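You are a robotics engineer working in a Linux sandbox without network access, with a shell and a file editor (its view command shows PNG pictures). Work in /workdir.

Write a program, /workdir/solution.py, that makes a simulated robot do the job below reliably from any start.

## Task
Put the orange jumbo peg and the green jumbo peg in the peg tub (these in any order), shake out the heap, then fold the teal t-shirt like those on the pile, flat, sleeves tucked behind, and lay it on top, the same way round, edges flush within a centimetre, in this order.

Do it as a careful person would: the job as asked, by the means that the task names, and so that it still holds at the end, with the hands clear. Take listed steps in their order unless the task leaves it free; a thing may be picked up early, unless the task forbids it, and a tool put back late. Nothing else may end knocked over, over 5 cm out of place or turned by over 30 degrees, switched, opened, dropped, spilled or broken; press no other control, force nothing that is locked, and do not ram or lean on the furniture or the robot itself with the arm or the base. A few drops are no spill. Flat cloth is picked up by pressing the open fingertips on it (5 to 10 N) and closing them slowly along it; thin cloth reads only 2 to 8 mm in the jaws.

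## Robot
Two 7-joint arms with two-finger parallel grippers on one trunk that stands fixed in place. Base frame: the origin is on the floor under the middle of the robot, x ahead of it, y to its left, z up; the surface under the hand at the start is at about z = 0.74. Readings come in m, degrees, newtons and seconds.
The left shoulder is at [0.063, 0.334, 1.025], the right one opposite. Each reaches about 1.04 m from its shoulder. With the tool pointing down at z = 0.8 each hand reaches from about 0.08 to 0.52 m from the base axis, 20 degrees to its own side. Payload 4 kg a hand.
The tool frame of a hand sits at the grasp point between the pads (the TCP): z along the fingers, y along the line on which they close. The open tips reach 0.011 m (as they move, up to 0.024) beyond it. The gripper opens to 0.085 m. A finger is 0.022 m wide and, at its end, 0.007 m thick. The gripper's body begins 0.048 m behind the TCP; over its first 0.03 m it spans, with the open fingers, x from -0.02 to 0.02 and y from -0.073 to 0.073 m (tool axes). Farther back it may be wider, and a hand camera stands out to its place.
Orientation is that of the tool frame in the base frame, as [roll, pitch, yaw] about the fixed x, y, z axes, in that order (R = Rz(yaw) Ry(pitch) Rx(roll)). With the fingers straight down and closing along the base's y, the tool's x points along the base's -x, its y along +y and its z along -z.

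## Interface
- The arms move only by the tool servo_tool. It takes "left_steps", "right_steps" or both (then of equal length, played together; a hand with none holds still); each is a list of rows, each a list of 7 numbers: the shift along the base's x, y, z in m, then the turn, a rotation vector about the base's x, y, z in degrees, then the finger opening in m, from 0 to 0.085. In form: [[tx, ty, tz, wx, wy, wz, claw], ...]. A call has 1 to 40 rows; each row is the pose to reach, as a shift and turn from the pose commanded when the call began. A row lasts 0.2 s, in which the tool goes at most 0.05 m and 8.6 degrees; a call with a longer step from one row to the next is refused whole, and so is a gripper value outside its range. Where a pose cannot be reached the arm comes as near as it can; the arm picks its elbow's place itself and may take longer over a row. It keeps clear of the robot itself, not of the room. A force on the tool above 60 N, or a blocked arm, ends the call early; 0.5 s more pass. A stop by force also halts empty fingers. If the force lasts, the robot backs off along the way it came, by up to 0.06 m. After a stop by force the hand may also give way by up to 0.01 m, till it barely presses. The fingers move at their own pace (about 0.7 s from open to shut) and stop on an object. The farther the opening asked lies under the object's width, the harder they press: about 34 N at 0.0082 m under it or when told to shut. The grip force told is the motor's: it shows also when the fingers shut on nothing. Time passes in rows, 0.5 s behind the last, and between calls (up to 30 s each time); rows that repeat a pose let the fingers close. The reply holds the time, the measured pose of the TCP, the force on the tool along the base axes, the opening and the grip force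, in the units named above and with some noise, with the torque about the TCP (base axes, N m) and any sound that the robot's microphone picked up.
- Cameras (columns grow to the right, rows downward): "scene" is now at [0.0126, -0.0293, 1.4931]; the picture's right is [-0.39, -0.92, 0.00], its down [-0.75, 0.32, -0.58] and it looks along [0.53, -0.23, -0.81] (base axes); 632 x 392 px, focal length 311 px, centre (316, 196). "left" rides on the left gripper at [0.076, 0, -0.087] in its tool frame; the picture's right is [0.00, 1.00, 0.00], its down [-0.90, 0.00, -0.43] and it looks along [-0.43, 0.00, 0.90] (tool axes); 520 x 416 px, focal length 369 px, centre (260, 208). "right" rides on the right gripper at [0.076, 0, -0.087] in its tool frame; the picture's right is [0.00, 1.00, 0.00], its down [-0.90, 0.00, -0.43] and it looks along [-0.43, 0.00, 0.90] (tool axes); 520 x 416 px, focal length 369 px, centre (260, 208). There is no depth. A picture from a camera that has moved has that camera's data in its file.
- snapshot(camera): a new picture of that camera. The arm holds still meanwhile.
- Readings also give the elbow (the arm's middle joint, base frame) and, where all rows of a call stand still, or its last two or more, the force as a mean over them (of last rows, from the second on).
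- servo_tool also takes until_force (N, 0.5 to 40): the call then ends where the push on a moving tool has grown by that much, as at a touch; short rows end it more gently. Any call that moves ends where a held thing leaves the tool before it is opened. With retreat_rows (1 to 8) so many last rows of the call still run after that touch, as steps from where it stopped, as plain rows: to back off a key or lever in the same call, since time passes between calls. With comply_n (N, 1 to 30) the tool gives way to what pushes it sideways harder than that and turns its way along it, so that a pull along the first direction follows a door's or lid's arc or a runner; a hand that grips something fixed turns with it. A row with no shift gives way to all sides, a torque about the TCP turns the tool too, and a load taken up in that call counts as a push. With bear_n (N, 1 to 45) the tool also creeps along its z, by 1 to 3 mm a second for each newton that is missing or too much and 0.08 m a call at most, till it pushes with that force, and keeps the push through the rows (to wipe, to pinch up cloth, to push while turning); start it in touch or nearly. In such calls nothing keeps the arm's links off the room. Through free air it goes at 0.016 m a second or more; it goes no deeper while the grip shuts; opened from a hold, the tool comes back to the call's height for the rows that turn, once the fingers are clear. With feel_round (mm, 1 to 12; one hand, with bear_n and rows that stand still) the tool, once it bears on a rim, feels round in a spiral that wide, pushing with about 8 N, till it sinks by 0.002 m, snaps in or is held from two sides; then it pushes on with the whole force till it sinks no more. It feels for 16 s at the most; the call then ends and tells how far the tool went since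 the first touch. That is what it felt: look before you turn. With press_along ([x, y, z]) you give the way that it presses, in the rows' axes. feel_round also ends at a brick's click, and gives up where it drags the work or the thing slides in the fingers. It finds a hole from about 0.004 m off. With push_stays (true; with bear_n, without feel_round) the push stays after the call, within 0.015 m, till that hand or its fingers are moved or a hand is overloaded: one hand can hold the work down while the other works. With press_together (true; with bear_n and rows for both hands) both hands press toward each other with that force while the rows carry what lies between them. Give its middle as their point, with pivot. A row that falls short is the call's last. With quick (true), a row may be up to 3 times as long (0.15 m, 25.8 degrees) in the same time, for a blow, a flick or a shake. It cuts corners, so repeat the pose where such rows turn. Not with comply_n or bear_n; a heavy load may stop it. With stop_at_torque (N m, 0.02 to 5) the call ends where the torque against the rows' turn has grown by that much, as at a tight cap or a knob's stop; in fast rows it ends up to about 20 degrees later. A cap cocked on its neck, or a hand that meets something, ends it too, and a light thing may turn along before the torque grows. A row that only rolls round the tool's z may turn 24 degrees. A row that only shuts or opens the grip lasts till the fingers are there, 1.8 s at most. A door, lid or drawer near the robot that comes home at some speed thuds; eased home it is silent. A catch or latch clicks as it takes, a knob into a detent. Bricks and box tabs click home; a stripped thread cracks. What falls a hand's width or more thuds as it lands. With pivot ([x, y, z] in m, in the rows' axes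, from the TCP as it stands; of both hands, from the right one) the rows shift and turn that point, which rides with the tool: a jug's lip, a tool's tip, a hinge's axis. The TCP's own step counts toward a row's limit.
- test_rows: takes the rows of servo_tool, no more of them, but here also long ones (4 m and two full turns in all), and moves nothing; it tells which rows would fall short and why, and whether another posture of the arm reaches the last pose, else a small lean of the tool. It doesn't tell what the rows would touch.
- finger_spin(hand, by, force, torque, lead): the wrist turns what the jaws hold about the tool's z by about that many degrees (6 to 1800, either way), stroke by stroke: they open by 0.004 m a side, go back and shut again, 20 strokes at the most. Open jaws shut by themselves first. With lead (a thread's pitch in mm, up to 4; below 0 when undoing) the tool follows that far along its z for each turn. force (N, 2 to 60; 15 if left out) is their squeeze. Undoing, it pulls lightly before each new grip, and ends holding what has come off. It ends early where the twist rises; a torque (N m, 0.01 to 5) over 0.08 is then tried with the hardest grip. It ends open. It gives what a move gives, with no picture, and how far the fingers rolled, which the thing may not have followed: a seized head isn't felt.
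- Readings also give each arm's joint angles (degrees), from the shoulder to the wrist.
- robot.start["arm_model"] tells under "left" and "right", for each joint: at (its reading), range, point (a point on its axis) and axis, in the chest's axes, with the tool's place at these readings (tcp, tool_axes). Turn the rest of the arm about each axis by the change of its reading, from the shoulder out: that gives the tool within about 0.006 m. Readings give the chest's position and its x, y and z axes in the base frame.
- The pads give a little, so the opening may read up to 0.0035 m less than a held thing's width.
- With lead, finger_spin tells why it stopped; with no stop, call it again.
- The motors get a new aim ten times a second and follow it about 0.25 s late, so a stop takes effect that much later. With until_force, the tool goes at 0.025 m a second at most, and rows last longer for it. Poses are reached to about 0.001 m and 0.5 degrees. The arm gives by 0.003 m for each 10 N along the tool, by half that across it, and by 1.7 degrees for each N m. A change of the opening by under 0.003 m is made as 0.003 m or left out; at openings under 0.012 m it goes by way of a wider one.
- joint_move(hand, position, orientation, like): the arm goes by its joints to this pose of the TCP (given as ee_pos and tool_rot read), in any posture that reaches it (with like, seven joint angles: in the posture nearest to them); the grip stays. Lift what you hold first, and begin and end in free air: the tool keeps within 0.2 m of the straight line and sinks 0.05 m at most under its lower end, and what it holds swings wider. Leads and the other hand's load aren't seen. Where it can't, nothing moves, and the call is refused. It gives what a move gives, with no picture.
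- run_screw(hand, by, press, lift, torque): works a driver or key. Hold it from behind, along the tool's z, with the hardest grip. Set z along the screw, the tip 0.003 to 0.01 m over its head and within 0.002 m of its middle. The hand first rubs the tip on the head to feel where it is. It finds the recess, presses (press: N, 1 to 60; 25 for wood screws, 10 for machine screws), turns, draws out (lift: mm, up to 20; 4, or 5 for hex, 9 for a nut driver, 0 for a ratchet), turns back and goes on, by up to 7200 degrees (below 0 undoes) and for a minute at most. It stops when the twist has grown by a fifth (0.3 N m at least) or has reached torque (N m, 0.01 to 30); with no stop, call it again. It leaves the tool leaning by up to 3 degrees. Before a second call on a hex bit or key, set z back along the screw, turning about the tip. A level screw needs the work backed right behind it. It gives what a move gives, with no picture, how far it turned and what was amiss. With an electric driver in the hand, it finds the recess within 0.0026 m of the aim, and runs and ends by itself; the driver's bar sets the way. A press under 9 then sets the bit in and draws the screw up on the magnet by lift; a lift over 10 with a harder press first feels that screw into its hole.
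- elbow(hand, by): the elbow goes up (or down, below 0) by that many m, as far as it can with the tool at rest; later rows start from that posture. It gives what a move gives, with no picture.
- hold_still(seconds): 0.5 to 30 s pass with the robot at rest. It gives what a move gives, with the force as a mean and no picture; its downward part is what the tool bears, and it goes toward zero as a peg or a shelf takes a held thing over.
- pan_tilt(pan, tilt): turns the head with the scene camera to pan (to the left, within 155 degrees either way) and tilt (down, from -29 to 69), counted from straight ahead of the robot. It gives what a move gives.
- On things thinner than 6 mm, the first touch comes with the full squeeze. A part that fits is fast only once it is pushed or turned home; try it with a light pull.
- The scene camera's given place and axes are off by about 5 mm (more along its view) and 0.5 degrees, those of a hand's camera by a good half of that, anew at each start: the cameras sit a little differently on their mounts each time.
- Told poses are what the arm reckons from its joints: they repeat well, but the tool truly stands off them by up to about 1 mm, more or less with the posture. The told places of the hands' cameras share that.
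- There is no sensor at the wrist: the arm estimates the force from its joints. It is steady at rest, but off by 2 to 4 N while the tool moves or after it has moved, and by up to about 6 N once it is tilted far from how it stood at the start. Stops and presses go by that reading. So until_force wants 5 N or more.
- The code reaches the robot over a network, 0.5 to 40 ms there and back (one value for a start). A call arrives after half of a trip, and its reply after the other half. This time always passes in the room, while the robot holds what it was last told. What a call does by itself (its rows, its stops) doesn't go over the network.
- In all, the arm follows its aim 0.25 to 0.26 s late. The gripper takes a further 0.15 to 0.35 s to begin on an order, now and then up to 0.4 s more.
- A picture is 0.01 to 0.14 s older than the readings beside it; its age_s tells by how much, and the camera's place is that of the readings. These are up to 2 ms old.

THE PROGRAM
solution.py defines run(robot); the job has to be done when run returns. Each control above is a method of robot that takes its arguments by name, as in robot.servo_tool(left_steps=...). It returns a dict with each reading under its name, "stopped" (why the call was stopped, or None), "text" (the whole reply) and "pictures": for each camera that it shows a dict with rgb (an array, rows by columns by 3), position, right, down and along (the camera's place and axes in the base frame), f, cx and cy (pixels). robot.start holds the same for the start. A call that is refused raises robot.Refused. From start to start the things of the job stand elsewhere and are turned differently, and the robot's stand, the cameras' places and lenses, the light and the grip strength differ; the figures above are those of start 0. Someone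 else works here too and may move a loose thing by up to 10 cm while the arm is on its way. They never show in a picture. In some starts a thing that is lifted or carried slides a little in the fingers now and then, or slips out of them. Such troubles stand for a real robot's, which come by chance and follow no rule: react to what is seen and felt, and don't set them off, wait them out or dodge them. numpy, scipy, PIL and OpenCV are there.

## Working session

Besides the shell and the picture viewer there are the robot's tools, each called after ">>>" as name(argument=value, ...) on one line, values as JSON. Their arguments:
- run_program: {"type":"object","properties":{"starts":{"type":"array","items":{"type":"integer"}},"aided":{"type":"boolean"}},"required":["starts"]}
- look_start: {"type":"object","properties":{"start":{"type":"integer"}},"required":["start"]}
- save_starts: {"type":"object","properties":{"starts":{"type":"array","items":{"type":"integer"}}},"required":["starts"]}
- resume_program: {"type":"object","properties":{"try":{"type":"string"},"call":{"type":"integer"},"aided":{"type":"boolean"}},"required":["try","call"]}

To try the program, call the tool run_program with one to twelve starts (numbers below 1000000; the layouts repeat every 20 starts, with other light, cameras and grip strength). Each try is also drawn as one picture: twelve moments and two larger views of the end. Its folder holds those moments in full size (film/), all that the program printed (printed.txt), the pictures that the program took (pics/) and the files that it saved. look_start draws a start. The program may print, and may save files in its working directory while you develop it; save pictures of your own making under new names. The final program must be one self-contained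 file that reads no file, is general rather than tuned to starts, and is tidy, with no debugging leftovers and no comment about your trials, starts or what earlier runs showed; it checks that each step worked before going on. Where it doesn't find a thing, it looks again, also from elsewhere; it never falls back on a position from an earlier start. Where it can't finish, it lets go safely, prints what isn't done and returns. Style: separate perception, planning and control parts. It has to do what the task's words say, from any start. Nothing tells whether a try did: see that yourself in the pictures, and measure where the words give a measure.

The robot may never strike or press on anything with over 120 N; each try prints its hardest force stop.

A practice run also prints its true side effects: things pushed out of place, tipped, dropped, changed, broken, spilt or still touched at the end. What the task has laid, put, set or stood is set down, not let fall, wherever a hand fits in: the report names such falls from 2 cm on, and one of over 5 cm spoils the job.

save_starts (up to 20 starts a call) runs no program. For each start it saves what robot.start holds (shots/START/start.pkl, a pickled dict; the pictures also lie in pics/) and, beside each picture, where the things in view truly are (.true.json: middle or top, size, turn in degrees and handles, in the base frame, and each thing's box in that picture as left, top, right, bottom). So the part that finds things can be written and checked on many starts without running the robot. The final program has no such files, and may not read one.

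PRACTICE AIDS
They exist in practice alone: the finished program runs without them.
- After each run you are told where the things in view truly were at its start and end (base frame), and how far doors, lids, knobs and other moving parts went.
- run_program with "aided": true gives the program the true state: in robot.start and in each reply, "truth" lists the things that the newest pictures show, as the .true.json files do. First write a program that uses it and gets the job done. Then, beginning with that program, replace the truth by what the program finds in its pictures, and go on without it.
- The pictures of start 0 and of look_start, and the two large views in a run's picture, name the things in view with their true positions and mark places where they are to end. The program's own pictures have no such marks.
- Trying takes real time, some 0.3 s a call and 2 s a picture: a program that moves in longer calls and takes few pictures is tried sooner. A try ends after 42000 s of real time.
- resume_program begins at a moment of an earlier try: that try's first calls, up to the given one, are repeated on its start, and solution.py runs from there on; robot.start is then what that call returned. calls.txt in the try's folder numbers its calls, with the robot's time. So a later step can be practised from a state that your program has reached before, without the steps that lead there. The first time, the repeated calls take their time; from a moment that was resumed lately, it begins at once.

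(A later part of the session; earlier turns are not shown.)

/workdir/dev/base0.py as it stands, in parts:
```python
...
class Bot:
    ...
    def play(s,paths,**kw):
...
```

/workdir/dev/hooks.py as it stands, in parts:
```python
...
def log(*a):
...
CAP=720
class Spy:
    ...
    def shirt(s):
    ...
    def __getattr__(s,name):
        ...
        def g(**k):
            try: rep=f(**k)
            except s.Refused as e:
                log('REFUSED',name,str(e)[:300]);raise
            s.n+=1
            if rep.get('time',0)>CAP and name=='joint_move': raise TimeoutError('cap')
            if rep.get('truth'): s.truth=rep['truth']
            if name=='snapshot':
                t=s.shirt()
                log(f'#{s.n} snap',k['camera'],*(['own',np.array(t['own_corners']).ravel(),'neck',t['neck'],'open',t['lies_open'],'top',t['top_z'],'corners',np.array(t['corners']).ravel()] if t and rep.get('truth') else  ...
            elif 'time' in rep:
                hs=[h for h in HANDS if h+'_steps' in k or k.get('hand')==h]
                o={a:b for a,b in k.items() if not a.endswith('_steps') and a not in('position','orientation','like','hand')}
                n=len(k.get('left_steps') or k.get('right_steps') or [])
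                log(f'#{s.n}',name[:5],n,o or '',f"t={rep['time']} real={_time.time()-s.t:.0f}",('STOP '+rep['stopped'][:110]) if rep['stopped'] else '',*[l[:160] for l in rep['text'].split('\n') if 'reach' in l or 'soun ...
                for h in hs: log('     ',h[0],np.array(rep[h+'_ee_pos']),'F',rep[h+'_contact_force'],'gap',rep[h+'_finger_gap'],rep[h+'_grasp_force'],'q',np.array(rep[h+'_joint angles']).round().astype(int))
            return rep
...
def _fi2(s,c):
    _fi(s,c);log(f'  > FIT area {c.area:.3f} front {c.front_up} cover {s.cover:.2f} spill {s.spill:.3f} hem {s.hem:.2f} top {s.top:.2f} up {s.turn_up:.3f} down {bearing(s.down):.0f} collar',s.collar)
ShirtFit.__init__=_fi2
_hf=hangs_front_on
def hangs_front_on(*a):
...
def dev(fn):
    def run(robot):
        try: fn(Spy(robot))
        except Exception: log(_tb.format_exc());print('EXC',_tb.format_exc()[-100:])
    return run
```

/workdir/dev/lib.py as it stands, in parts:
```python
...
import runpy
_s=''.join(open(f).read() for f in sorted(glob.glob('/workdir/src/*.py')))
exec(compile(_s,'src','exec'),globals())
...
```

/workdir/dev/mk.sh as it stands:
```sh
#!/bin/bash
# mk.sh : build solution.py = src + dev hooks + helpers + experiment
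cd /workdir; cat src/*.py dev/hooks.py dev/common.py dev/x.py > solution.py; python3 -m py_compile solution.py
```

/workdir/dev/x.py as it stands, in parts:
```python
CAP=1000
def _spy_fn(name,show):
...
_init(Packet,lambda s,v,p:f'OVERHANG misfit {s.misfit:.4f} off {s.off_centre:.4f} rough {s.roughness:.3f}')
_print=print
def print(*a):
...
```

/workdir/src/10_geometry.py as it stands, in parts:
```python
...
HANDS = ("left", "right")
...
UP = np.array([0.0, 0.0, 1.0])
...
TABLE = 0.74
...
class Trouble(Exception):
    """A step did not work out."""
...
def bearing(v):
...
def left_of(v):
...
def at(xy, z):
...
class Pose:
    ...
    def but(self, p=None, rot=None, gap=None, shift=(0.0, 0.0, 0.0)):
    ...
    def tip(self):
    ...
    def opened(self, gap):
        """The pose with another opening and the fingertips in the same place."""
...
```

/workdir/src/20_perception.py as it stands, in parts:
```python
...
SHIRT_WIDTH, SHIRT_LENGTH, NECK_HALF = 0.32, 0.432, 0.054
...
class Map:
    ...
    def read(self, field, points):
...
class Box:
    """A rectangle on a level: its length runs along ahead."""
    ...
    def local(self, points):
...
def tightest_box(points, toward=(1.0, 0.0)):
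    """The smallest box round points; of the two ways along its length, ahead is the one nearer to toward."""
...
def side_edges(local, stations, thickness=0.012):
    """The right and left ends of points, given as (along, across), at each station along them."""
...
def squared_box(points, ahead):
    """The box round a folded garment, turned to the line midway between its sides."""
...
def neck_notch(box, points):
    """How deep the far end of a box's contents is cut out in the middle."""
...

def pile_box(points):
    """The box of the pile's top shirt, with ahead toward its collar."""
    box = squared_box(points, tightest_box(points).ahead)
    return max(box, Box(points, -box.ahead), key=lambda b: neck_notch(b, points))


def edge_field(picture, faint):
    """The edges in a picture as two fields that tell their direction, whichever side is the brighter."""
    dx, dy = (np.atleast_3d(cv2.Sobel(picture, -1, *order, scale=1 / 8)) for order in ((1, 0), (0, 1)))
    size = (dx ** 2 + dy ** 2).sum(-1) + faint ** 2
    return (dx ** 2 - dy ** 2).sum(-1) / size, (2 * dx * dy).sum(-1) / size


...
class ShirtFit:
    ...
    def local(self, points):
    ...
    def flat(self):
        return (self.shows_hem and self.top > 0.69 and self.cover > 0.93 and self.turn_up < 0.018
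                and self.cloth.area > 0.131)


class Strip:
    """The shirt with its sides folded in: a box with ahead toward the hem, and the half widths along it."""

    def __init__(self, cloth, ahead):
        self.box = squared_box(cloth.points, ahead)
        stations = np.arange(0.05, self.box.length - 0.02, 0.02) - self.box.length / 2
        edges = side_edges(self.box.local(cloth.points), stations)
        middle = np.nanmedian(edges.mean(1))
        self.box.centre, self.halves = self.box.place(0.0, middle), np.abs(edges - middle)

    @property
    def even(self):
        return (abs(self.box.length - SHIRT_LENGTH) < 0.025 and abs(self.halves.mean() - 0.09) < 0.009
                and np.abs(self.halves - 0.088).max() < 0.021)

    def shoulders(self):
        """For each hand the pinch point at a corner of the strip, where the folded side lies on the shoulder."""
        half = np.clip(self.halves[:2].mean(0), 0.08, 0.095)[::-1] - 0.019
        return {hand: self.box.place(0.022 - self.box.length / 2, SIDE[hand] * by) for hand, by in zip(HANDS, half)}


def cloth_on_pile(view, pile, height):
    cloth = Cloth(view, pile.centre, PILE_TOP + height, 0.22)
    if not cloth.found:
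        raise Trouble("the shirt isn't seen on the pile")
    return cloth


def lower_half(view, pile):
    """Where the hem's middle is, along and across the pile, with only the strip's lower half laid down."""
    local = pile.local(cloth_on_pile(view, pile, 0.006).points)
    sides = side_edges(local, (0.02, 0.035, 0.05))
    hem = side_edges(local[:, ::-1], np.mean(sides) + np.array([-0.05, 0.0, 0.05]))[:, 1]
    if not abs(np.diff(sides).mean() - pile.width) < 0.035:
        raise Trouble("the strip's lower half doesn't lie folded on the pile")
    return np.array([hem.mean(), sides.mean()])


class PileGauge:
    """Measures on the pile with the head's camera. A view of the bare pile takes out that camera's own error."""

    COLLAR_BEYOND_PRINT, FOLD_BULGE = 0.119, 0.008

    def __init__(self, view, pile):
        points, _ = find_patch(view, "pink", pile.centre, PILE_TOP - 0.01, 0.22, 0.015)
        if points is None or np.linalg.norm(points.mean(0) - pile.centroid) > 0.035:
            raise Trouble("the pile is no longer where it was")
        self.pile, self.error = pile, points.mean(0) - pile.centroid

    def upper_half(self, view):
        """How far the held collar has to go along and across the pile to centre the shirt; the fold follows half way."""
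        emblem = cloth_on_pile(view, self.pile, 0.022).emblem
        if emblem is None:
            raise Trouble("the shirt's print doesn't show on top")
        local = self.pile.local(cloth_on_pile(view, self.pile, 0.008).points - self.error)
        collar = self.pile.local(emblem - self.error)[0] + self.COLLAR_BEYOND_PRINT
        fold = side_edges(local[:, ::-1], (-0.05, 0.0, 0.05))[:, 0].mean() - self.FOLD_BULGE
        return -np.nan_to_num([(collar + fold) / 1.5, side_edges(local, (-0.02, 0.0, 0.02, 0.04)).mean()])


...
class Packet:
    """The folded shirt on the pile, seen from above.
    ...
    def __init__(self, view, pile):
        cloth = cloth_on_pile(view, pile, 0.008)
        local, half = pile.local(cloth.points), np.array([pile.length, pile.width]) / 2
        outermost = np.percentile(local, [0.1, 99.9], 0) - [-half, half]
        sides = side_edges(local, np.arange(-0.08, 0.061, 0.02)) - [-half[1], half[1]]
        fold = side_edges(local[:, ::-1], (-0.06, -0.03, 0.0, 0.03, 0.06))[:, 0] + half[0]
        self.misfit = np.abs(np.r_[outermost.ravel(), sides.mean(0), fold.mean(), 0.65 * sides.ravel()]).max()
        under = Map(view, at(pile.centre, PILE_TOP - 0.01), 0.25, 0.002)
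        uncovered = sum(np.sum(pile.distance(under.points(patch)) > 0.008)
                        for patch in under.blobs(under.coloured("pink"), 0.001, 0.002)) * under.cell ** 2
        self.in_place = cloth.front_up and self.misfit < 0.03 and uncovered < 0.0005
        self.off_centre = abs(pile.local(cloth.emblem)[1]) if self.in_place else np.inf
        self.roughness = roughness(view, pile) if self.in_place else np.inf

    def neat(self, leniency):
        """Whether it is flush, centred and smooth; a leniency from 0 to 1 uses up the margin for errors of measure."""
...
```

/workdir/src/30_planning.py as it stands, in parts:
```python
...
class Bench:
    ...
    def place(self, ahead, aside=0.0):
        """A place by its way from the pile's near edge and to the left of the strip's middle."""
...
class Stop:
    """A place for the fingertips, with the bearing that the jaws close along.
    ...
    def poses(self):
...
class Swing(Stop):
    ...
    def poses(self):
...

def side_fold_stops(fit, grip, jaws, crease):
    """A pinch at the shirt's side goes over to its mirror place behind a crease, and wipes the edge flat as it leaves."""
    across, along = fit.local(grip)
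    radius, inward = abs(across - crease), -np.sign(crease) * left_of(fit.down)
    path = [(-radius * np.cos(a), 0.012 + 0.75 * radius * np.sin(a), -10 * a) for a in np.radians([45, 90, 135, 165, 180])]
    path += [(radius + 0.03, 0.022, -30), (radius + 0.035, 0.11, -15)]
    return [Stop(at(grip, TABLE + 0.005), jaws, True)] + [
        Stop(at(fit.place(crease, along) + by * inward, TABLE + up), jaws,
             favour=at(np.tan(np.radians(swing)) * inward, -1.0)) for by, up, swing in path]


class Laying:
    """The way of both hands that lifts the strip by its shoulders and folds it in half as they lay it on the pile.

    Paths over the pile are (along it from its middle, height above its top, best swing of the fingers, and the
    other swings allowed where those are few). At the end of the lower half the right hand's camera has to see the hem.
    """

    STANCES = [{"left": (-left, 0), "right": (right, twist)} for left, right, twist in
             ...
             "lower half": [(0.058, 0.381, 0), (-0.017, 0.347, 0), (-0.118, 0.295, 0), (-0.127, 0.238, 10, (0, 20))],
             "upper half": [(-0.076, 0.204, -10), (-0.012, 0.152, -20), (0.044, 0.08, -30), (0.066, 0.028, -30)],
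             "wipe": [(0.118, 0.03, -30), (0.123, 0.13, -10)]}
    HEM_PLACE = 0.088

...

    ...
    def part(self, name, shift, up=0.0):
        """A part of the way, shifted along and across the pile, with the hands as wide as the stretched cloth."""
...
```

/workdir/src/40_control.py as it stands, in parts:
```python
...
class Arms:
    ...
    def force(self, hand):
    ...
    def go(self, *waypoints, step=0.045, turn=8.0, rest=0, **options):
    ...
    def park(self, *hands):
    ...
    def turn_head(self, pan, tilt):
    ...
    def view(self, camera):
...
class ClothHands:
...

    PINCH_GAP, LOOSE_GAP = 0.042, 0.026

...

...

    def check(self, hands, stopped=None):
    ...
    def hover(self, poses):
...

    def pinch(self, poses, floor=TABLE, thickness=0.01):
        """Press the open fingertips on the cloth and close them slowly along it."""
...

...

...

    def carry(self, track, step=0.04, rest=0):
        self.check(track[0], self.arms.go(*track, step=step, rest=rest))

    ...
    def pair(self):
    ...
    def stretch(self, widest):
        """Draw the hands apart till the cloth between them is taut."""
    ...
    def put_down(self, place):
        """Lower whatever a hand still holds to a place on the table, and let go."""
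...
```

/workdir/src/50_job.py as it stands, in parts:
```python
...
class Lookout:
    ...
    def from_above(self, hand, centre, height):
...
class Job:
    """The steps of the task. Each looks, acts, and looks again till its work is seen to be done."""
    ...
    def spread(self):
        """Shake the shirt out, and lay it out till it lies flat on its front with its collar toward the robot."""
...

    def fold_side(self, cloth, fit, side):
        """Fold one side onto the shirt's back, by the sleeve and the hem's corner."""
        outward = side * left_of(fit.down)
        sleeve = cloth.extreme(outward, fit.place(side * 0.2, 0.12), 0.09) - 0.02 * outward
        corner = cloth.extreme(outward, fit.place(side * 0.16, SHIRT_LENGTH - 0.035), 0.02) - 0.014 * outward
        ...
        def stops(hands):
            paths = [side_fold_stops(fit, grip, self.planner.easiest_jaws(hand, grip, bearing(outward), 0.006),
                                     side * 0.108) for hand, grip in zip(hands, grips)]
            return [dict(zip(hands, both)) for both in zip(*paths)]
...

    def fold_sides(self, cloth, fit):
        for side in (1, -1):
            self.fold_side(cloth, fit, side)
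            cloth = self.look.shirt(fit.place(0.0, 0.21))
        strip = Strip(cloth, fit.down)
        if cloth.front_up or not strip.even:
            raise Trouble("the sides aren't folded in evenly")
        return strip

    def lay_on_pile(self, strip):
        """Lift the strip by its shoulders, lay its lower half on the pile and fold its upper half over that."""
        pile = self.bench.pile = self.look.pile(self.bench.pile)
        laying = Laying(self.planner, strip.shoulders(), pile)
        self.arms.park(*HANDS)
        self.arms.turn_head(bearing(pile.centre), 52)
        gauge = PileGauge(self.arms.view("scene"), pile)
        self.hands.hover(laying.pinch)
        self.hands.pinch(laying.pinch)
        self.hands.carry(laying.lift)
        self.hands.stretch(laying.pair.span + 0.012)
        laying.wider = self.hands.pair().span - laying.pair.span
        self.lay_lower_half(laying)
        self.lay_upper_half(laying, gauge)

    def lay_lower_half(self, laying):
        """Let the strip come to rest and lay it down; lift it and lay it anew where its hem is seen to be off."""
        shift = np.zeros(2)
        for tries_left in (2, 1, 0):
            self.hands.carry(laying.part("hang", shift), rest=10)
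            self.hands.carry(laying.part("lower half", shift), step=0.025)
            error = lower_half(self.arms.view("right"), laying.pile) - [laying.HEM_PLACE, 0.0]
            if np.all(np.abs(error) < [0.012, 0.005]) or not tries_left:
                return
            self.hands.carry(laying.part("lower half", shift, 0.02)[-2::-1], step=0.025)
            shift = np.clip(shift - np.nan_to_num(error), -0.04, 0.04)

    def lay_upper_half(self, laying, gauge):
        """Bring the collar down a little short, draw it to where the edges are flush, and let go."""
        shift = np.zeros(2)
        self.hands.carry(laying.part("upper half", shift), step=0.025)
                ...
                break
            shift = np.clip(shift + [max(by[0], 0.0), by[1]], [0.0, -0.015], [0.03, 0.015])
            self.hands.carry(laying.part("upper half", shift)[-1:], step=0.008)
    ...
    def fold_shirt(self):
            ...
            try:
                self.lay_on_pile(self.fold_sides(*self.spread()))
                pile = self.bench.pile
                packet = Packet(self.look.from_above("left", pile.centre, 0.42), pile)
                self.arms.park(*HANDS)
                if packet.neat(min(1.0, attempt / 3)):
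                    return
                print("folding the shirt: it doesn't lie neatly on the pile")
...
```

```bash
cd /workdir && mkdir -p old/src021 && cp src/*.py dev/x.py old/src021/ && cat > dev/ed.py <<'E'
def sub(f,a,b,cnt=1):
    f='/workdir/src/'+{'G':'10_geometry','P':'20_perception','L':'30_planning','C':'40_control','J':'50_job'}[f]+'.py'
    s=open(f).read();assert s.count(a)>=1,(f,a);open(f,'w').write(s.replace(a,b) if cnt==0 else s.replace(a,b,cnt))
def between(f,a,z,b):
    f='/workdir/src/'+{'G':'10_geometry','P':'20_perception','L':'30_planning','C':'40_control','J':'50_job'}[f]+'.py'
    s=open(f).read();i=s.index(a);j=s.index(z,i) if z else len(s);open(f,'w').write(s[:i]+b+s[j:])
E
cd dev && python3 - <<'E'
from ed import *
between('P','def pile_box(','def edge_field(','''def pile_box(points):
    """The box of the pile's top shirt, with ahead toward its collar, whose thin tips don't show in full."""
    box = squared_box(points, tightest_box(points).ahead)
    box = max(box, Box(points, -box.ahead), key=lambda b: neck_notch(b, points))
    box.centre, box.length = box.place(0.003, 0.0), box.length + 0.006
    return box


''')
sub('P','''        return (self.shows_hem and self.top > 0.69 and self.cover > 0.93 and self.turn_up < 0.018
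                and self.cloth.area > 0.131)
''','''        return (self.shows_hem and self.cover > 0.93 and self.turn_up < 0.018 and self.cloth.area > 0.131
                and self.top > (0.62 if self.cloth.area > 0.137 else 0.69))
''')
between('P','class Strip:','def cloth_on_pile(','''class Strip:
    """The shirt with its sides folded in: a box with ahead toward the hem, and the half widths along it."""

    def __init__(self, cloth, ahead):
        self.cloth, self.box = cloth, squared_box(cloth.points, ahead)
        stations = np.arange(0.05, self.box.length - 0.02, 0.02) - self.box.length / 2
        edges = side_edges(self.box.local(cloth.points), stations)
        middle = np.nanmedian(edges.mean(1))
        self.box.centre, self.halves = self.box.place(0.0, middle), np.abs(edges - middle)

    @property
    def even(self):
        return (not self.cloth.front_up and abs(self.box.length - SHIRT_LENGTH) < 0.025
                and abs(self.halves.mean() - 0.09) < 0.012 and np.abs(self.halves - 0.089).max() < 0.023)

    def shoulders(self):
        """For each hand the pinch point at a corner of the strip, where the folded side lies on the shoulder."""
        across = (np.clip(self.halves[:2].mean(0), 0.08, 0.095)[::-1] - 0.019) * [1, -1]
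        along = side_edges(self.box.local(self.cloth.points)[:, ::-1], across, 0.004)[:, 0] + 0.016
        return {hand: self.box.place(*point) for hand, point in zip(HANDS, zip(along, across))}


''')
sub('P',"sides = side_edges(local, (0.02, 0.035, 0.05))","sides = side_edges(local, (0.0, 0.018, 0.036))")
sub('P',"if not abs(np.diff(sides).mean() - pile.width) < 0.035:","if not -0.035 < np.diff(sides).mean() - pile.width < 0.025:")
sub('P',"COLLAR_BEYOND_PRINT, FOLD_BULGE = 0.119, 0.008","COLLAR_BEYOND_PRINT, FOLD_BULGE = 0.117, 0.008")
sub('P',"side_edges(local, (-0.02, 0.0, 0.02, 0.04)).mean()","side_edges(local, (0.0, 0.02, 0.04)).mean()")
sub('P',"outermost = np.percentile(local, [0.1, 99.9], 0) - [-half, half]","outermost = np.percentile(local, [0.1, 99.85], 0) - [-half, half]")
between('L','def side_fold_stops(','class Laying:','''def side_fold_stops(fit, grip, jaws, crease, landing):
    """A pinch at the shirt's side goes over to its mirror place behind a crease, and wipes the edge flat as it leaves."""
    across, along = fit.local(grip)
    radius, inward = abs(across - crease), -np.sign(crease) * left_of(fit.down)
    path = [(-radius * np.cos(a), max(landing, 0.012 + 0.75 * radius * np.sin(a)), -10 * a)
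            for a in np.radians([45, 90, 135, 165, 180])]
    path += [(radius + 0.03, landing + 0.008, -30), (radius + 0.035, 0.11, -15)]
    return [Stop(at(grip, TABLE + 0.005), jaws, True)] + [
        Stop(at(fit.place(crease, along) + by * inward, TABLE + up), jaws,
             favour=at(np.tan(np.radians(swing)) * inward, -1.0)) for by, up, swing in path]


''')
sub('L','''(-0.012, 0.152, -20), (0.044, 0.08, -30), (0.066, 0.028, -30)],
             "wipe": [(0.118, 0.03, -30), (0.123, 0.13, -10)]}
    HEM_PLACE = 0.088''','''(-0.016, 0.152, -20), (0.034, 0.084, -30), (0.052, 0.028, -30)],
             "wipe": [(0.109, 0.025, -30), (0.114, 0.13, -10)]}
    HEM_PLACE = 0.075''')
between('C','    def pinch(self','    def carry(','''    def pinch(self, poses, floor=TABLE, thickness=0.01, gap=0.042):
        """Press the open fingertips on the cloth and close them slowly along it."""
        def seated(clear):
            return {hand: pose.opened(gap).but(
                shift=(floor + clear + 0.011 * abs(pose.rot.as_matrix()[2, 0]) - pose.tip[2]) * UP)
                for hand, pose in poses.items()}

        def close(shares):
            return self.arms.play({hand: [self.arms.pose[hand].but(gap=share * gap) for share in shares + [0.0] * 3]
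                                   for hand in poses}, bear_n=float(7 + bias), press_along=[0, 0, -1])

        bias = np.clip(np.mean([self.arms.force(hand)[2] for hand in poses]), 0.0, 3.0)
        stopped = self.arms.go(seated(thickness + 0.03), seated(thickness + 0.008), seated(thickness))
        if not stopped and close([1.0] * (2 + round(thickness / 0.003)) + [0.8, 0.6, 0.4, 0.2]):
            stopped = close([])
        self.check(poses, stopped)

''')
sub('C',"PINCH_GAP, LOOSE_GAP = 0.042, 0.026","LOOSE_GAP = 0.026")
sub('J','''    def fold_side(self, cloth, fit, side):
        """Fold one side onto the shirt's back, by the sleeve and the hem's corner."""
        outward = side * left_of(fit.down)
''','''    def fold_side(self, cloth, fit, crease):
        """Fold one side onto the shirt's back, by the sleeve and the hem's corner."""
        side = np.sign(crease)
        outward = side * left_of(fit.down)
''')
sub('J','''                                     side * 0.108) for hand, grip in zip(hands, grips)]''','''                                     crease, landing) for hand, grip, landing in zip(hands, grips, (0.026, 0.015))]''')
between('J','    def fold_sides(','    def lay_lower_half(','''    def fold_sides(self, cloth, fit):
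        """Fold both sides in. The creases allow for what a pinch gathers; the first draws the shirt a little its way."""
        self.fold_side(cloth, fit, 0.112)
        self.fold_side(self.look.shirt(fit.place(0.0, 0.21)), fit, -0.099)

    def pinch_shoulders(self, fit):
        """Take the strip by its shoulders. Returns the way from there onto the pile."""
        for _ in range(3):
            strip = Strip(self.look.shirt(fit.place(0.0, 0.21)), fit.down)
            if not strip.even:
                raise Trouble("the sides aren't folded in evenly")
            laying = Laying(self.planner, strip.shoulders(), self.bench.pile)
            self.arms.park(*HANDS)
            self.hands.hover(laying.pinch)
            try:
                self.hands.pinch(laying.pinch, gap=0.05)
                return laying
            except Trouble as trouble:
                print(f"taking the shoulders: {trouble}")
                self.hands.put_down(laying.pair.centre)
        raise Trouble("the shoulders can't be pinched")

    def lay_on_pile(self, fit):
        """Lift the strip by its shoulders, lay its lower half on the pile and fold its upper half over that."""
        pile = self.bench.pile = self.look.pile(self.bench.pile)
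        self.arms.park(*HANDS)
        self.arms.turn_head(bearing(pile.centre), 52)
        gauge = PileGauge(self.arms.view("scene"), pile)
        laying = self.pinch_shoulders(fit)
        self.hands.carry(laying.lift)
        self.hands.stretch(laying.pair.span + 0.012)
        laying.wider = self.hands.pair().span - laying.pair.span
        self.lay_lower_half(laying)
        self.lay_upper_half(laying, gauge)
        packet = Packet(self.look.from_above("left", pile.centre, 0.42), pile)
        self.arms.park(*HANDS)
        return packet

''')
sub('J',"< [0.012, 0.005])","< [0.011, 0.0045])")
sub('J',"shift - np.nan_to_num(error)","shift - np.nan_to_num(error) * [0.7, 1.0]")
sub('J',"[0.0, -0.015], [0.03, 0.015])","[0.0, -0.012], [0.035, 0.012])")
sub('J','''                self.lay_on_pile(self.fold_sides(*self.spread()))
                pile = self.bench.pile
                packet = Packet(self.look.from_above("left", pile.centre, 0.42), pile)
                self.arms.park(*HANDS)
                if packet.neat(min(1.0, attempt / 3)):
''','''                cloth, fit = self.spread()
                self.fold_sides(cloth, fit)
                if self.lay_on_pile(fit).neat(min(1.0, attempt / 3)):
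''')
E
cd .. && python3 - <<'E'
s=open('dev/hooks.py').read()
s=s.replace("            if rep.get('time',0)>CAP and name=='joint_move': raise TimeoutError('cap')\n","            NOW[0]=rep.get('time',NOW[0])\n").replace("CAP=720\n","CAP=720;NOW=[0]\n")
s=s.replace("collar',s.collar)\n","collar',s.collar)\n    if NOW[0]>CAP and not(s.flat and abs(bearing(s.down))<20 and not c.front_up): raise TimeoutError('cap')\n")
s=s.replace("print('EXC',_tb.format_exc()[-100:])","print('EXC',_tb.format_exc().strip().split('\\n')[-1][-100:])")
open('dev/hooks.py','w').write(s)
s=open('dev/x.py').read().replace('CAP=1000','CAP=620')
s=s.replace("_print=print","""_lo=Job.lay_lower_half
def _lo2(s,laying):
    s.hands.carry(laying.part('hang',(0,0)),rest=2);s.arms.view('scene');log('  > PIC H scene');return _lo(s,laying)
Job.lay_lower_half=_lo2
_print=print""")
open('dev/x.py','w').write(s)
E
bash dev/mk.sh; cat dev/mock.py | head -60
```

```text
"""mock.py [start] : dry-run solution.py on a kinematic robot (no cloth)"""
import sys,pickle,runpy,os,numpy as np,copy
os.chdir('/tmp');
if os.path.exists('log.txt'):os.remove('log.txt')
G=runpy.run_path('/workdir/solution.py');R=G['Rotation']
def segd(a,b,c,d):
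    t=np.linspace(0,1,12)[:,None];return np.linalg.norm((a+t*(b-a))[:,None]-(c+t*(d-c))[None],axis=2).min()
class Mock:
    class Refused(Exception):pass
    def __init__(s,n):
        s.start=pickle.load(open(f'/workdir/shots/{n}/start.pkl','rb'));s.s=copy.deepcopy(s.start)
        s.K={h:G['Kinematics'](s.start,h) for h in G['HANDS']};s.P={h:(np.array(s.s[h+'_ee_pos']),G['tool'](0,90)) for h in s.K};s.s['text']=''
        for h in s.K:s.s[h+'_tool_rot']=s.P[h][1].as_euler('xyz',degrees=True).tolist()
    def put(s,h,p,r,g=None):
        s.P[h]=(p,r);s.s[h+'_ee_pos']=p.tolist();s.s[h+'_tool_rot']=r.as_euler('xyz',degrees=True).tolist()
        if g is not None:s.s[h+'_finger_gap']=max(g,0.003)
        q=s.K[h].posture(p,r)
        if q is not None:s.s[h+'_joint angles']=np.degrees(q).tolist()
        return -1 if q is None else s.K[h].ease(q)
    def clear(s):
        C={}
        for h in s.K:
            C[h]=s.K[h].body(np.radians(s.s[h+'_joint angles']))
        return (G['distance'].cdist(C['left'],C['right'])-G['BALLS'][:,None]-G['BALLS']).min()
    def servo_tool(s,**k):
        hs=[h for h in s.K if h+'_steps' in k];P0=dict(s.P);n=len(k[hs[0]+'_steps']);e=99;c=9;m=3 if k.get('quick') else 1
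        assert n<=40
        for i in range(n):
            for h in hs:
                row=k[h+'_steps'][i];p=P0[h][0]+row[:3];r=R.from_rotvec(row[3:6],degrees=True)*P0[h][1]
                assert np.linalg.norm(p-s.P[h][0])<=0.05*m and np.degrees((r*s.P[h][1].inv()).magnitude())<=8.6*m and 0<=row[6]<=0.085,(h,i,row)
                e=min(e,s.put(h,p,r,row[6]))
            c=min(c,s.clear())
        s.s['time']=round(s.s['time']+0.2*n+.5,1)
        if e<6 or c<0.03:print('t',s.s['time'],'rows',n,'ease',round(e),'clear',round(c,3),{h:np.round(s.P[h][0],3) for h in hs})
        return dict(s.s)
    def joint_move(s,hand,position,orientation,like=None):
        e=s.put(hand,np.array(position),R.from_euler('xyz',orientation,degrees=True));c=s.clear()
        if e<6 or c<0.03:print('jm',hand,position,'ease',round(e),'clear',round(c,3))
        return dict(s.s)
    def pan_tilt(s,**k):return dict(s.s)
    def hold_still(s,**k):return dict(s.s)
    def snapshot(s,camera):return {'pictures':{camera:s.start['pictures'][camera]}}
m=Mock(int(sys.argv[1]) if len(sys.argv)>1 else 19);G['run'](m);print('mock done',m.s['time'])
```

```bash
cd /workdir; ls; wc -l src/*.py dev/*.py; ls runs 2>/dev/null | tail -5
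```

```text
__pycache__
dev
old
pics
runs
shots
solution.py
src
start0
view
   173 src/10_geometry.py
   458 src/20_perception.py
   311 src/30_planning.py
   198 src/40_control.py
   413 src/50_job.py
    79 dev/base0.py
    12 dev/benches.py
    19 dev/c1.py
    14 dev/c2.py
     1 dev/common.py
    27 dev/dry.py
    20 dev/e.py
    18 dev/e1.py
     6 dev/ed.py
    24 dev/ex.py
    14 dev/fits.py
    22 dev/g.py
    14 dev/g2.py
    11 dev/g3.py
    12 dev/hang.py
    60 dev/hooks.py
    29 dev/kin0.py
    15 dev/last.py
    17 dev/lib.py
    18 dev/m.py
    44 dev/mock.py
    25 dev/p2.py
     9 dev/packs.py
    28 dev/pile.py
    21 dev/s2.py
    29 dev/s3.py
    16 dev/seq.py
    17 dev/show.py
    14 dev/strips.py
    35 dev/t.py
    15 dev/t2.py
    12 dev/t3.py
    15 dev/t4.py
    17 dev/tv.py
    33 dev/util.py
    21 dev/w.py
    25 dev/x.py
  2361 total
021_start231
021_start233
021_start234
021_start237
021_start239
```

```bash
cd /workdir; cat src/50_job.py
```

```text
# ---------------------------------------------------------------- the job

class Lookout:
    """Finds the things of the job: roughly with the head, then from above with a hand."""

    HEAD_TURNS = ((-5, 55), (-35, 50), (25, 50), (-5, 69), (-5, 38))

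    def __init__(self, arms, planner):
        self.arms, self.planner = arms, planner

    def from_above(self, hand, centre, height):
        pose = self.planner.lookout(hand, centre, height, self.arms.body(OTHER[hand]))
        self.arms.travel(hand, pose.but(gap=0.0) if self.arms.holds(hand, PEG_THICKNESS) else pose)
        return self.arms.view(hand)

    def places(self, colour, z, least_area, last):
        """Places to look at: where the thing was last, then wherever the head sees its colour."""
        if last is not None:
            yield last
        for pan, tilt in self.HEAD_TURNS:
            self.arms.turn_head(pan, tilt)
            points, _ = find_patch(self.arms.view("scene"), colour, (0.8, 0.0), z, 0.68, least_area, 0.004)
            if points is not None:
                yield points.mean(0)

    def tub(self, last=None):
        """The tub's box, and a view of it and of the table before it."""
        for place in self.places("purple", TUB_RIM, 0.004, last and last.centre):
            for _ in range(2):
                view = self.from_above("right", place - [0.1, 0.0], 0.42)
                points, whole = find_patch(view, "purple", place, TUB_RIM, 0.3, 0.004)
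                if points is None:
                    break
                box = tightest_box(points, last.ahead) if last else tightest_box(points)
                if whole and 0.09 < box.width and box.length < 0.16 and np.linalg.norm(box.centre - place) < 0.06:
                    return box, view
                place = box.centre
        raise Trouble("the peg tub isn't to be found")

    def pile(self, last=None):
        """The box of the pile's top."""
        for place in self.places("pink", PILE_TOP, 0.015, last and last.centre):
            for _ in range(3):
                view = self.from_above("left", place, 0.42)
                points, whole = find_patch(view, "pink", place, PILE_TOP - 0.021, 0.3, 0.015)
                if points is None:
                    break
                box = pile_box(points)
                if whole and 0.15 < box.width and box.length < 0.27 and np.linalg.norm(box.centre - place) < 0.03:
                    return box
                place = box.centre
        raise Trouble("the pile isn't to be found")

    def peg(self, colour, tub, view):
        """A peg's middle and the way to its jaws."""
        views = [view]
        for offset in ((-0.25, 0.0), (-0.1, 0.25), (0.1, 0.0), (-0.1, -0.15), None):
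            peg = find_peg(views[-1], colour, views[-1].position[:2], 0.27)
            if peg:
                return peg
            if offset:
                views.append(self.from_above("right", tub.centre + offset, 0.4))
        for view in views:
            peg = find_peg(view, colour, view.position[:2], 0.27, [PEG_ON_ARM])
            if peg:
                return peg
        raise Trouble(f"the {colour} peg isn't to be found")

    def shirt(self, last=None):
        """All of the shirt, as it lies."""
        for place in self.places("teal", TABLE + 0.02, 0.008, last):
            for height in (0.58, 0.62, 0.68):
                hand = "left" if place[1] > 0.05 else "right"
                self.arms.park(OTHER[hand])
                cloth = Cloth(self.from_above(hand, place - [0.07, 0.0], height), place)
                if not cloth.found:
                    break
                if cloth.whole:
                    return cloth
                place = (cloth.points.min(0) + cloth.points.max(0)) / 2
        raise Trouble("the teal t-shirt isn't to be found")


class Job:
    """The steps of the task. Each looks, acts, and looks again till its work is seen to be done."""

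    def __init__(self, robot):
        kinematics = {hand: Kinematics(robot.start, hand) for hand in HANDS}
        self.arms, self.planner = Arms(robot, kinematics), Planner(kinematics)
        self.hands, self.look = ClothHands(self.arms), Lookout(self.arms, self.planner)
        self.bench = None

    def survey(self):
        self.arms.park("right", "left")
        pile = self.look.pile()
        self.arms.park("left")
        self.bench = self.planner.bench = Bench(pile, self.look.tub()[0])

    def plan(self, hand, stops):
        track = self.planner.best_track([[{hand: stop} for stop in stops]], self.arms.body(OTHER[hand]))
        return [poses[hand] for poses in track]

    def put_pegs_away(self):
        """Put the pegs in the tub side by side. One that was seen there and shows nowhere lies under the other."""
        seen_inside = set()
        for _ in range(10):
            self.bench.tub, view = self.look.tub(self.bench.tub)
            inside = {colour: peg_in_tub(view, colour, self.bench.tub) for colour in ("green", "orange")}
            seen_inside |= {colour for colour, place in inside.items() if place is not None}
            missing = [colour for colour, place in inside.items() if place is None
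                       and (colour not in seen_inside or find_peg(view, colour, view.position[:2], 0.27))]
            if not missing:
                return
            taken = [self.bench.tub.local(place)[0] for place in inside.values() if place is not None]
            spot = -0.021 if taken and taken[0] > 0 else 0.021
            peg = self.look.peg(missing[0], self.bench.tub, view)
            try:
                self.set_peg_down(self.pick_peg(missing[0], peg, spot), spot)
            except Trouble as trouble:
                print(f"{missing[0]} peg: {trouble}")
                self.hands.put_down(self.bench.tub.centre + [-0.2, 0.0])
        raise Trouble("the pegs aren't both in the tub")

    def pick_peg(self, colour, peg, spot):
        """Take a peg by its spring. Returns the way from the fingertips to its middle, in the tool's axes."""
        arms, hand = self.arms, "right"
        for _ in range(4):
            over = Stop(at(peg[0], TABLE + 0.011), bearing(peg[1]) + 90, True)
            grasp = self.plan(hand, [over] + tub_stops(self.bench.tub, spot))[0]
            arms.travel(hand, grasp.but(shift=0.12 * UP, gap=OPEN))
            before, peg = peg, find_peg(arms.view(hand), colour, peg[0], 0.15, [PEG_ON_SIDE, PEG_ON_ARM])
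            if peg is None:
                raise Trouble("it is no longer where it was")
            if np.linalg.norm(peg[0] - before[0]) < 0.015 and abs(peg[1] @ before[1]) > 0.97:
                break
        middle, way = peg
        rot = Rotation.from_euler("z", wrap(bearing(way) - bearing(before[1]), 180), degrees=True) * grasp.rot
        grasp = Pose(at(middle + 0.007 * way, TABLE) - tip_reach(0.037) * rot.apply(UP), rot, 0.037)
        arms.go({hand: grasp.but(shift=0.06 * UP)})
        arms.go({hand: grasp.but(shift=-0.002 * UP)}, step=0.003, until_force=6)
        if arms.pose[hand].tip[2] > TABLE + 0.019:
            raise Trouble("a finger met something")
        arms.shift(hand, 0.003 * UP)
        arms.set_gap([hand], 0.0)
        arms.shift(hand, (TUB_RIM + 0.025 - arms.pose[hand].tip[2]) * UP)
        return rot.inv().apply(at(-0.007 * way, 0.0))

    def set_peg_down(self, offset, spot):
        arms, hand = self.arms, "right"
        for _ in range(3):
            if not arms.holds(hand, PEG_THICKNESS):
                break
            over, low = (pose.but(shift=-pose.rot.apply(offset)) for pose in
                         self.plan(hand, [Here(arms.pose[hand])] + tub_stops(self.bench.tub, spot))[1:])
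            arms.go({hand: over}, step=0.03)
            if arms.holds(hand, PEG_THICKNESS) and tub_stayed(arms.view(hand), self.bench.tub):
                arms.go({hand: low}, step=0.003, until_force=5)
                if arms.pose[hand].tip[2] < TUB_RIM - 0.012:
                    arms.set_gap([hand], 0.03)
                    arms.shift(hand, 0.09 * UP)
                    return
            self.bench.tub, _ = self.look.tub(self.bench.tub)
        raise Trouble("it doesn't go into the tub" if arms.holds(hand, PEG_THICKNESS) else "it isn't in the fingers")

    def shake_out(self, cloth):
        """Pass the shirt from tip to farthest tip, shaking it each time, and lay it out between two far tips."""
        point, floor = heap_grip(cloth, self.bench)
        hand, outward, thickness = ("left" if point[1] > self.bench.middle else "right"), cloth.outward(point), 0.02
        self.arms.park(OTHER[hand])
        for least_length in (None, 0.47, 0.42, 0.38, 0.0):
            holder = OTHER[hand]
            if least_length is not None:
                point, outward, length = self.trailing_tip(hand)
                floor, thickness = TABLE, 0.01
            jaws = self.planner.easiest_jaws(hand, point, bearing(outward) + 90, 0.003, self.arms.body(holder))
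            track = self.plan(hand, [Stop(at(point, floor + 0.005), jaws, True), Stop(at(point, floor + 0.12), jaws)])
            self.hands.hover({hand: track[0]})
            self.hands.pinch({hand: track[0]}, floor, thickness)
            if least_length is not None:
                if length > least_length and self.hands.holds(holder):
                    break
                self.arms.park(holder)
            track = self.plan(hand, [Here(self.arms.pose[hand])] + trail_stops(self.bench, hand, point, jaws))
            self.hands.carry([{hand: pose} for pose in track[1:3]])
            self.hands.shake([hand])
            self.hands.carry([{hand: pose} for pose in track[3:]])
            hand = holder
        self.raise_pair(0.42, 0.53)
        self.lay_pair(self.bench.place(0.43, 0.06), 10.0, 100.0, 0.28)

    def trailing_tip(self, hand):
        """A pinch point at the tip that trails from the other hand, the way out there, and the cloth's length."""
        held = self.arms.pose[OTHER[hand]].tip
        near = self.bench.place(0.21) + SIDE[hand] * 0.1 * heading(70)
        cloth = Cloth(self.look.from_above(hand, near - [0.04, 0.0], 0.42), near, half=0.3)
        if not cloth.found:
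            raise Trouble("the shirt's trailing end isn't in view")
        tip = cloth.extreme(cloth.points[np.linalg.norm(cloth.points - held[:2], axis=1).argmax()] - held[:2])
        outward = cloth.outward(tip)
        if not self.bench.free(tip, 0.01):
            raise Trouble("the shirt's trailing end isn't on the bare table")
        return tip - 0.016 * outward, outward, float(np.linalg.norm(at(tip, TABLE) - held))

    def here(self):
        return {hand: Here(self.arms.pose[hand]) for hand in HANDS}

    def raise_pair(self, height, widest):
        """Lift the shirt in both hands before the robot, draw it taut and shake it."""
        stops = self.hands.pair().carry(self.bench.place(0.17), 90.0, 0.05, height, 3)
        self.hands.carry(self.planner.best_track([[self.here()] + stops])[1:])
        self.hands.stretch(widest)
        self.hands.shake(HANDS)

    def lay_pair(self, end, way, facing, drop):
        """Lay the hanging shirt out; nearer to the robot and with a shorter draw where the arms need that."""
        track = self.planner.best_track(
            ([self.here()] + lay_stops(self.hands.pair(), end - [nearer, 0.0], way, facing, drop - shorter)
             for nearer, shorter in ((0.0, 0.0), (0.03, 0.0), (0.03, 0.04), (0.05, 0.0), (0.05, 0.06), (0.08, 0.0))), good=3.0)
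        self.hands.carry(track[1:-2], step=0.035)
        self.hands.release(track[-2:])
        self.arms.park("left", "right")

    def pinch_pair(self, choices, care, height):
        """Pinch with both hands. Each choice gives every hand a point and the bearing that its jaws should best have."""
        def stops(choice):
            first = {hand: Stop(at(point, TABLE + 0.005), self.planner.easiest_jaws(hand, point, jaws, care), True)
                     for hand, (point, jaws) in choice.items()}
            pair = Pair({hand: first[hand].tip for hand in HANDS}, {hand: first[hand].jaws for hand in HANDS})
            return [first] + pair.carry(self.bench.place(0.17), 90.0, 0.05, height, 3)

        poses = self.planner.best_track(map(stops, choices))[0]
        self.arms.park(*HANDS)
        self.hands.hover(poses)
        self.hands.pinch(poses)

    def lay_by_tips(self, cloth):
        """Take the shirt by the tip that hung lowest and the far tip that is farthest from it, and lay it out again."""
        lowest = cloth.extreme(heading(190))
        farthest = max((cloth.extreme(heading(way)) for way in (65, -45)), key=lambda tip: np.linalg.norm(tip - lowest))
        grips = [(free_grip(cloth, self.bench, tip - 0.016 * cloth.outward(tip)), bearing(cloth.outward(tip)) + 90)
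                 for tip in sorted([lowest, farthest], key=lambda tip: -tip[1])]
        self.pinch_pair([dict(zip(HANDS, grips)), dict(zip(HANDS, grips[::-1]))], 0.003, 0.45)
        self.raise_pair(0.45, 0.5)
        self.lay_pair(self.bench.place(0.43, 0.06), 10.0, 100.0, 0.32)

    def folding_place(self, along):
        """A place on the middle line of the shirt as it is to lie for folding."""
        return self.bench.place(max(0.0, 0.33 - self.bench.near), -0.02) + along * heading(5)

    def lay_by_hem(self, cloth, fit):
        """Take the shirt by its hem and lay it on its front: collar near, or else a quarter turn short of that."""
        sides, back_on = hem_sides(fit, cloth.front_up)
        self.pinch_pair([{hand: (free_grip(cloth, self.bench, fit.place(side * 0.14, SHIRT_LENGTH - 0.013)),
                                 bearing(fit.down) + 90) for hand, side in sides.items()}], 0.006, 0.52)
        self.raise_pair(0.52, self.hands.pair().span + 0.012)
        pair = self.hands.pair()
        self.arms.turn_head(bearing(pair.centre), 50)
        if (hangs_front_on(self.arms.view("scene"), at(pair.centre, TABLE + 0.3), heading(pair.bearing))
                or (cloth.front_up and not back_on)):
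            self.lay_pair(self.bench.place(0.2, self.bench.width / 2 - 0.05), 90.0, 0.0, self.bench.width - 0.16)
        else:
            self.lay_pair(self.folding_place(0.42), 5.0, 95.0, 0.39)

    def lay_by_shoulders(self, cloth, fit):
        """Take the shirt by its shoulders, so that a turned-up hem falls out, and lay it down as it was."""
        self.pinch_pair([{hand: (free_grip(cloth, self.bench, fit.neck + SIDE[hand] * 0.125 * left_of(fit.down)
                                           + 0.06 * fit.down), bearing(fit.down) + 90) for hand in HANDS}], 0.006, 0.48)
        self.raise_pair(0.48, self.hands.pair().span + 0.008)
        self.lay_pair(self.folding_place(0.065), 185.0, 95.0, 0.34)

    def spread(self):
        """Shake the shirt out, and lay it out till it lies flat on its front with its collar toward the robot."""
        self.arms.park(*HANDS)
        lifts = np.inf
        for _ in range(12):
            cloth = self.look.shirt(self.bench.place(0.25) if lifts < np.inf else None)
            fit = ShirtFit(cloth)
            in_line = not cloth.front_up and abs(bearing(fit.down)) < 20
            if lifts < np.inf and in_line and fit.flat:
                return cloth, fit
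            lifts += 1
            try:
                if lifts < 8 and in_line and fit.shows_top and fit.turn_up > 0.018:
                    self.lay_by_shoulders(cloth, fit)
                elif lifts < 7 and fit.shows_hem:
                    self.lay_by_hem(cloth, fit)
                elif lifts < 4 and cloth.area > 0.045 and np.ptp(cloth.points @ heading(100)) > 0.36:
                    self.lay_by_tips(cloth)
                else:
                    self.shake_out(cloth)
                    lifts = 0
            except Trouble as trouble:
                print(f"spreading the shirt: {trouble}")
                self.hands.put_down(self.bench.place(0.2))
        raise Trouble("the shirt doesn't come to lie flat")

    def fold_side(self, cloth, fit, crease):
        """Fold one side onto the shirt's back, by the sleeve and the hem's corner."""
        side = np.sign(crease)
        outward = side * left_of(fit.down)
        sleeve = cloth.extreme(outward, fit.place(side * 0.2, 0.12), 0.09) - 0.02 * outward
        corner = cloth.extreme(outward, fit.place(side * 0.16, SHIRT_LENGTH - 0.035), 0.02) - 0.014 * outward
        grips = [free_grip(cloth, self.bench, point) for point in (sleeve, corner)]

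        def stops(hands):
            paths = [side_fold_stops(fit, grip, self.planner.easiest_jaws(hand, grip, bearing(outward), 0.006),
                                     crease, landing) for hand, grip, landing in zip(hands, grips, (0.026, 0.015))]
            return [dict(zip(hands, both)) for both in zip(*paths)]

        track = self.planner.best_track(map(stops, (HANDS, HANDS[::-1])), good=0.0)
        self.arms.park(*HANDS)
        self.hands.hover(track[0])
        self.hands.pinch(track[0], thickness=0.016)
        self.hands.carry(track[1:-2], step=0.025)
        self.hands.release(track[-2:])
        self.arms.park(*HANDS)

    def fold_sides(self, cloth, fit):
        """Fold both sides in. The creases allow for what a pinch gathers; the first draws the shirt a little its way."""
        self.fold_side(cloth, fit, 0.112)
        self.fold_side(self.look.shirt(fit.place(0.0, 0.21)), fit, -0.099)

    def pinch_shoulders(self, fit):
        """Take the strip by its shoulders. Returns the way from there onto the pile."""
        for _ in range(3):
            strip = Strip(self.look.shirt(fit.place(0.0, 0.21)), fit.down)
            if not strip.even:
                raise Trouble("the sides aren't folded in evenly")
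            laying = Laying(self.planner, strip.shoulders(), self.bench.pile)
            self.arms.park(*HANDS)
            self.hands.hover(laying.pinch)
            try:
                self.hands.pinch(laying.pinch, gap=0.05)
                return laying
            except Trouble as trouble:
                print(f"taking the shoulders: {trouble}")
                self.hands.put_down(laying.pair.centre)
        raise Trouble("the shoulders can't be pinched")

    def lay_on_pile(self, fit):
        """Lift the strip by its shoulders, lay its lower half on the pile and fold its upper half over that."""
        pile = self.bench.pile = self.look.pile(self.bench.pile)
        self.arms.park(*HANDS)
        self.arms.turn_head(bearing(pile.centre), 52)
        gauge = PileGauge(self.arms.view("scene"), pile)
        laying = self.pinch_shoulders(fit)
        self.hands.carry(laying.lift)
        self.hands.stretch(laying.pair.span + 0.012)
        laying.wider = self.hands.pair().span - laying.pair.span
        self.lay_lower_half(laying)
        self.lay_upper_half(laying, gauge)
        packet = Packet(self.look.from_above("left", pile.centre, 0.42), pile)
        self.arms.park(*HANDS)
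        return packet

    def lay_lower_half(self, laying):
        """Let the strip come to rest and lay it down; lift it and lay it anew where its hem is seen to be off."""
        shift = np.zeros(2)
        for tries_left in (2, 1, 0):
            self.hands.carry(laying.part("hang", shift), rest=10)
            self.hands.carry(laying.part("lower half", shift), step=0.025)
            error = lower_half(self.arms.view("right"), laying.pile) - [laying.HEM_PLACE, 0.0]
            if np.all(np.abs(error) < [0.011, 0.0045]) or not tries_left:
                return
            self.hands.carry(laying.part("lower half", shift, 0.02)[-2::-1], step=0.025)
            shift = np.clip(shift - np.nan_to_num(error) * [0.7, 1.0], -0.04, 0.04)

    def lay_upper_half(self, laying, gauge):
        """Bring the collar down a little short, draw it to where the edges are flush, and let go."""
        shift = np.zeros(2)
        self.hands.carry(laying.part("upper half", shift), step=0.025)
        for _ in range(3):
            by = gauge.upper_half(self.arms.view("scene"))
            if by[0] < 0.002 and abs(by[1]) < 0.002:
                break
            shift = np.clip(shift + [max(by[0], 0.0), by[1]], [0.0, -0.012], [0.035, 0.012])
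            self.hands.carry(laying.part("upper half", shift)[-1:], step=0.008)
        self.hands.release(laying.part("wipe", shift))
        self.arms.park("right")

    def fold_shirt(self):
        """Shake the shirt out, fold it and lay it on the pile; from the start again till it is seen to lie neatly."""
        for attempt in range(10):
            try:
                cloth, fit = self.spread()
                self.fold_sides(cloth, fit)
                if self.lay_on_pile(fit).neat(min(1.0, attempt / 3)):
                    return
                print("folding the shirt: it doesn't lie neatly on the pile")
            except Trouble as trouble:
                print(f"folding the shirt: {trouble}")
                self.hands.put_down(self.bench.place(0.2))
        raise Trouble("the shirt doesn't come to lie neatly on the pile")

    def let_go(self):
        try:
            self.hands.put_down(self.bench.place(0.2) if self.bench else np.array([0.5, 0.0]))
        except Trouble:
            self.arms.set_gap(HANDS, OPEN)


def run(robot):
    job = Job(robot)
    steps = [(job.survey, "finding the pile and the tub"), (job.put_pegs_away, "putting the pegs in the tub"),
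             (job.fold_shirt, "shaking out the t-shirt, folding it and laying it on the pile")]
    for done, (step, _) in enumerate(steps):
        try:
            step()
        except (Trouble, robot.Refused) as trouble:
            job.let_go()
            print(f"Stopped: {trouble}. Not done: {'; '.join(name for _, name in steps[done:])}.")
            return
    print("Done: the pegs are in the tub and the t-shirt lies folded on the pile.")
```

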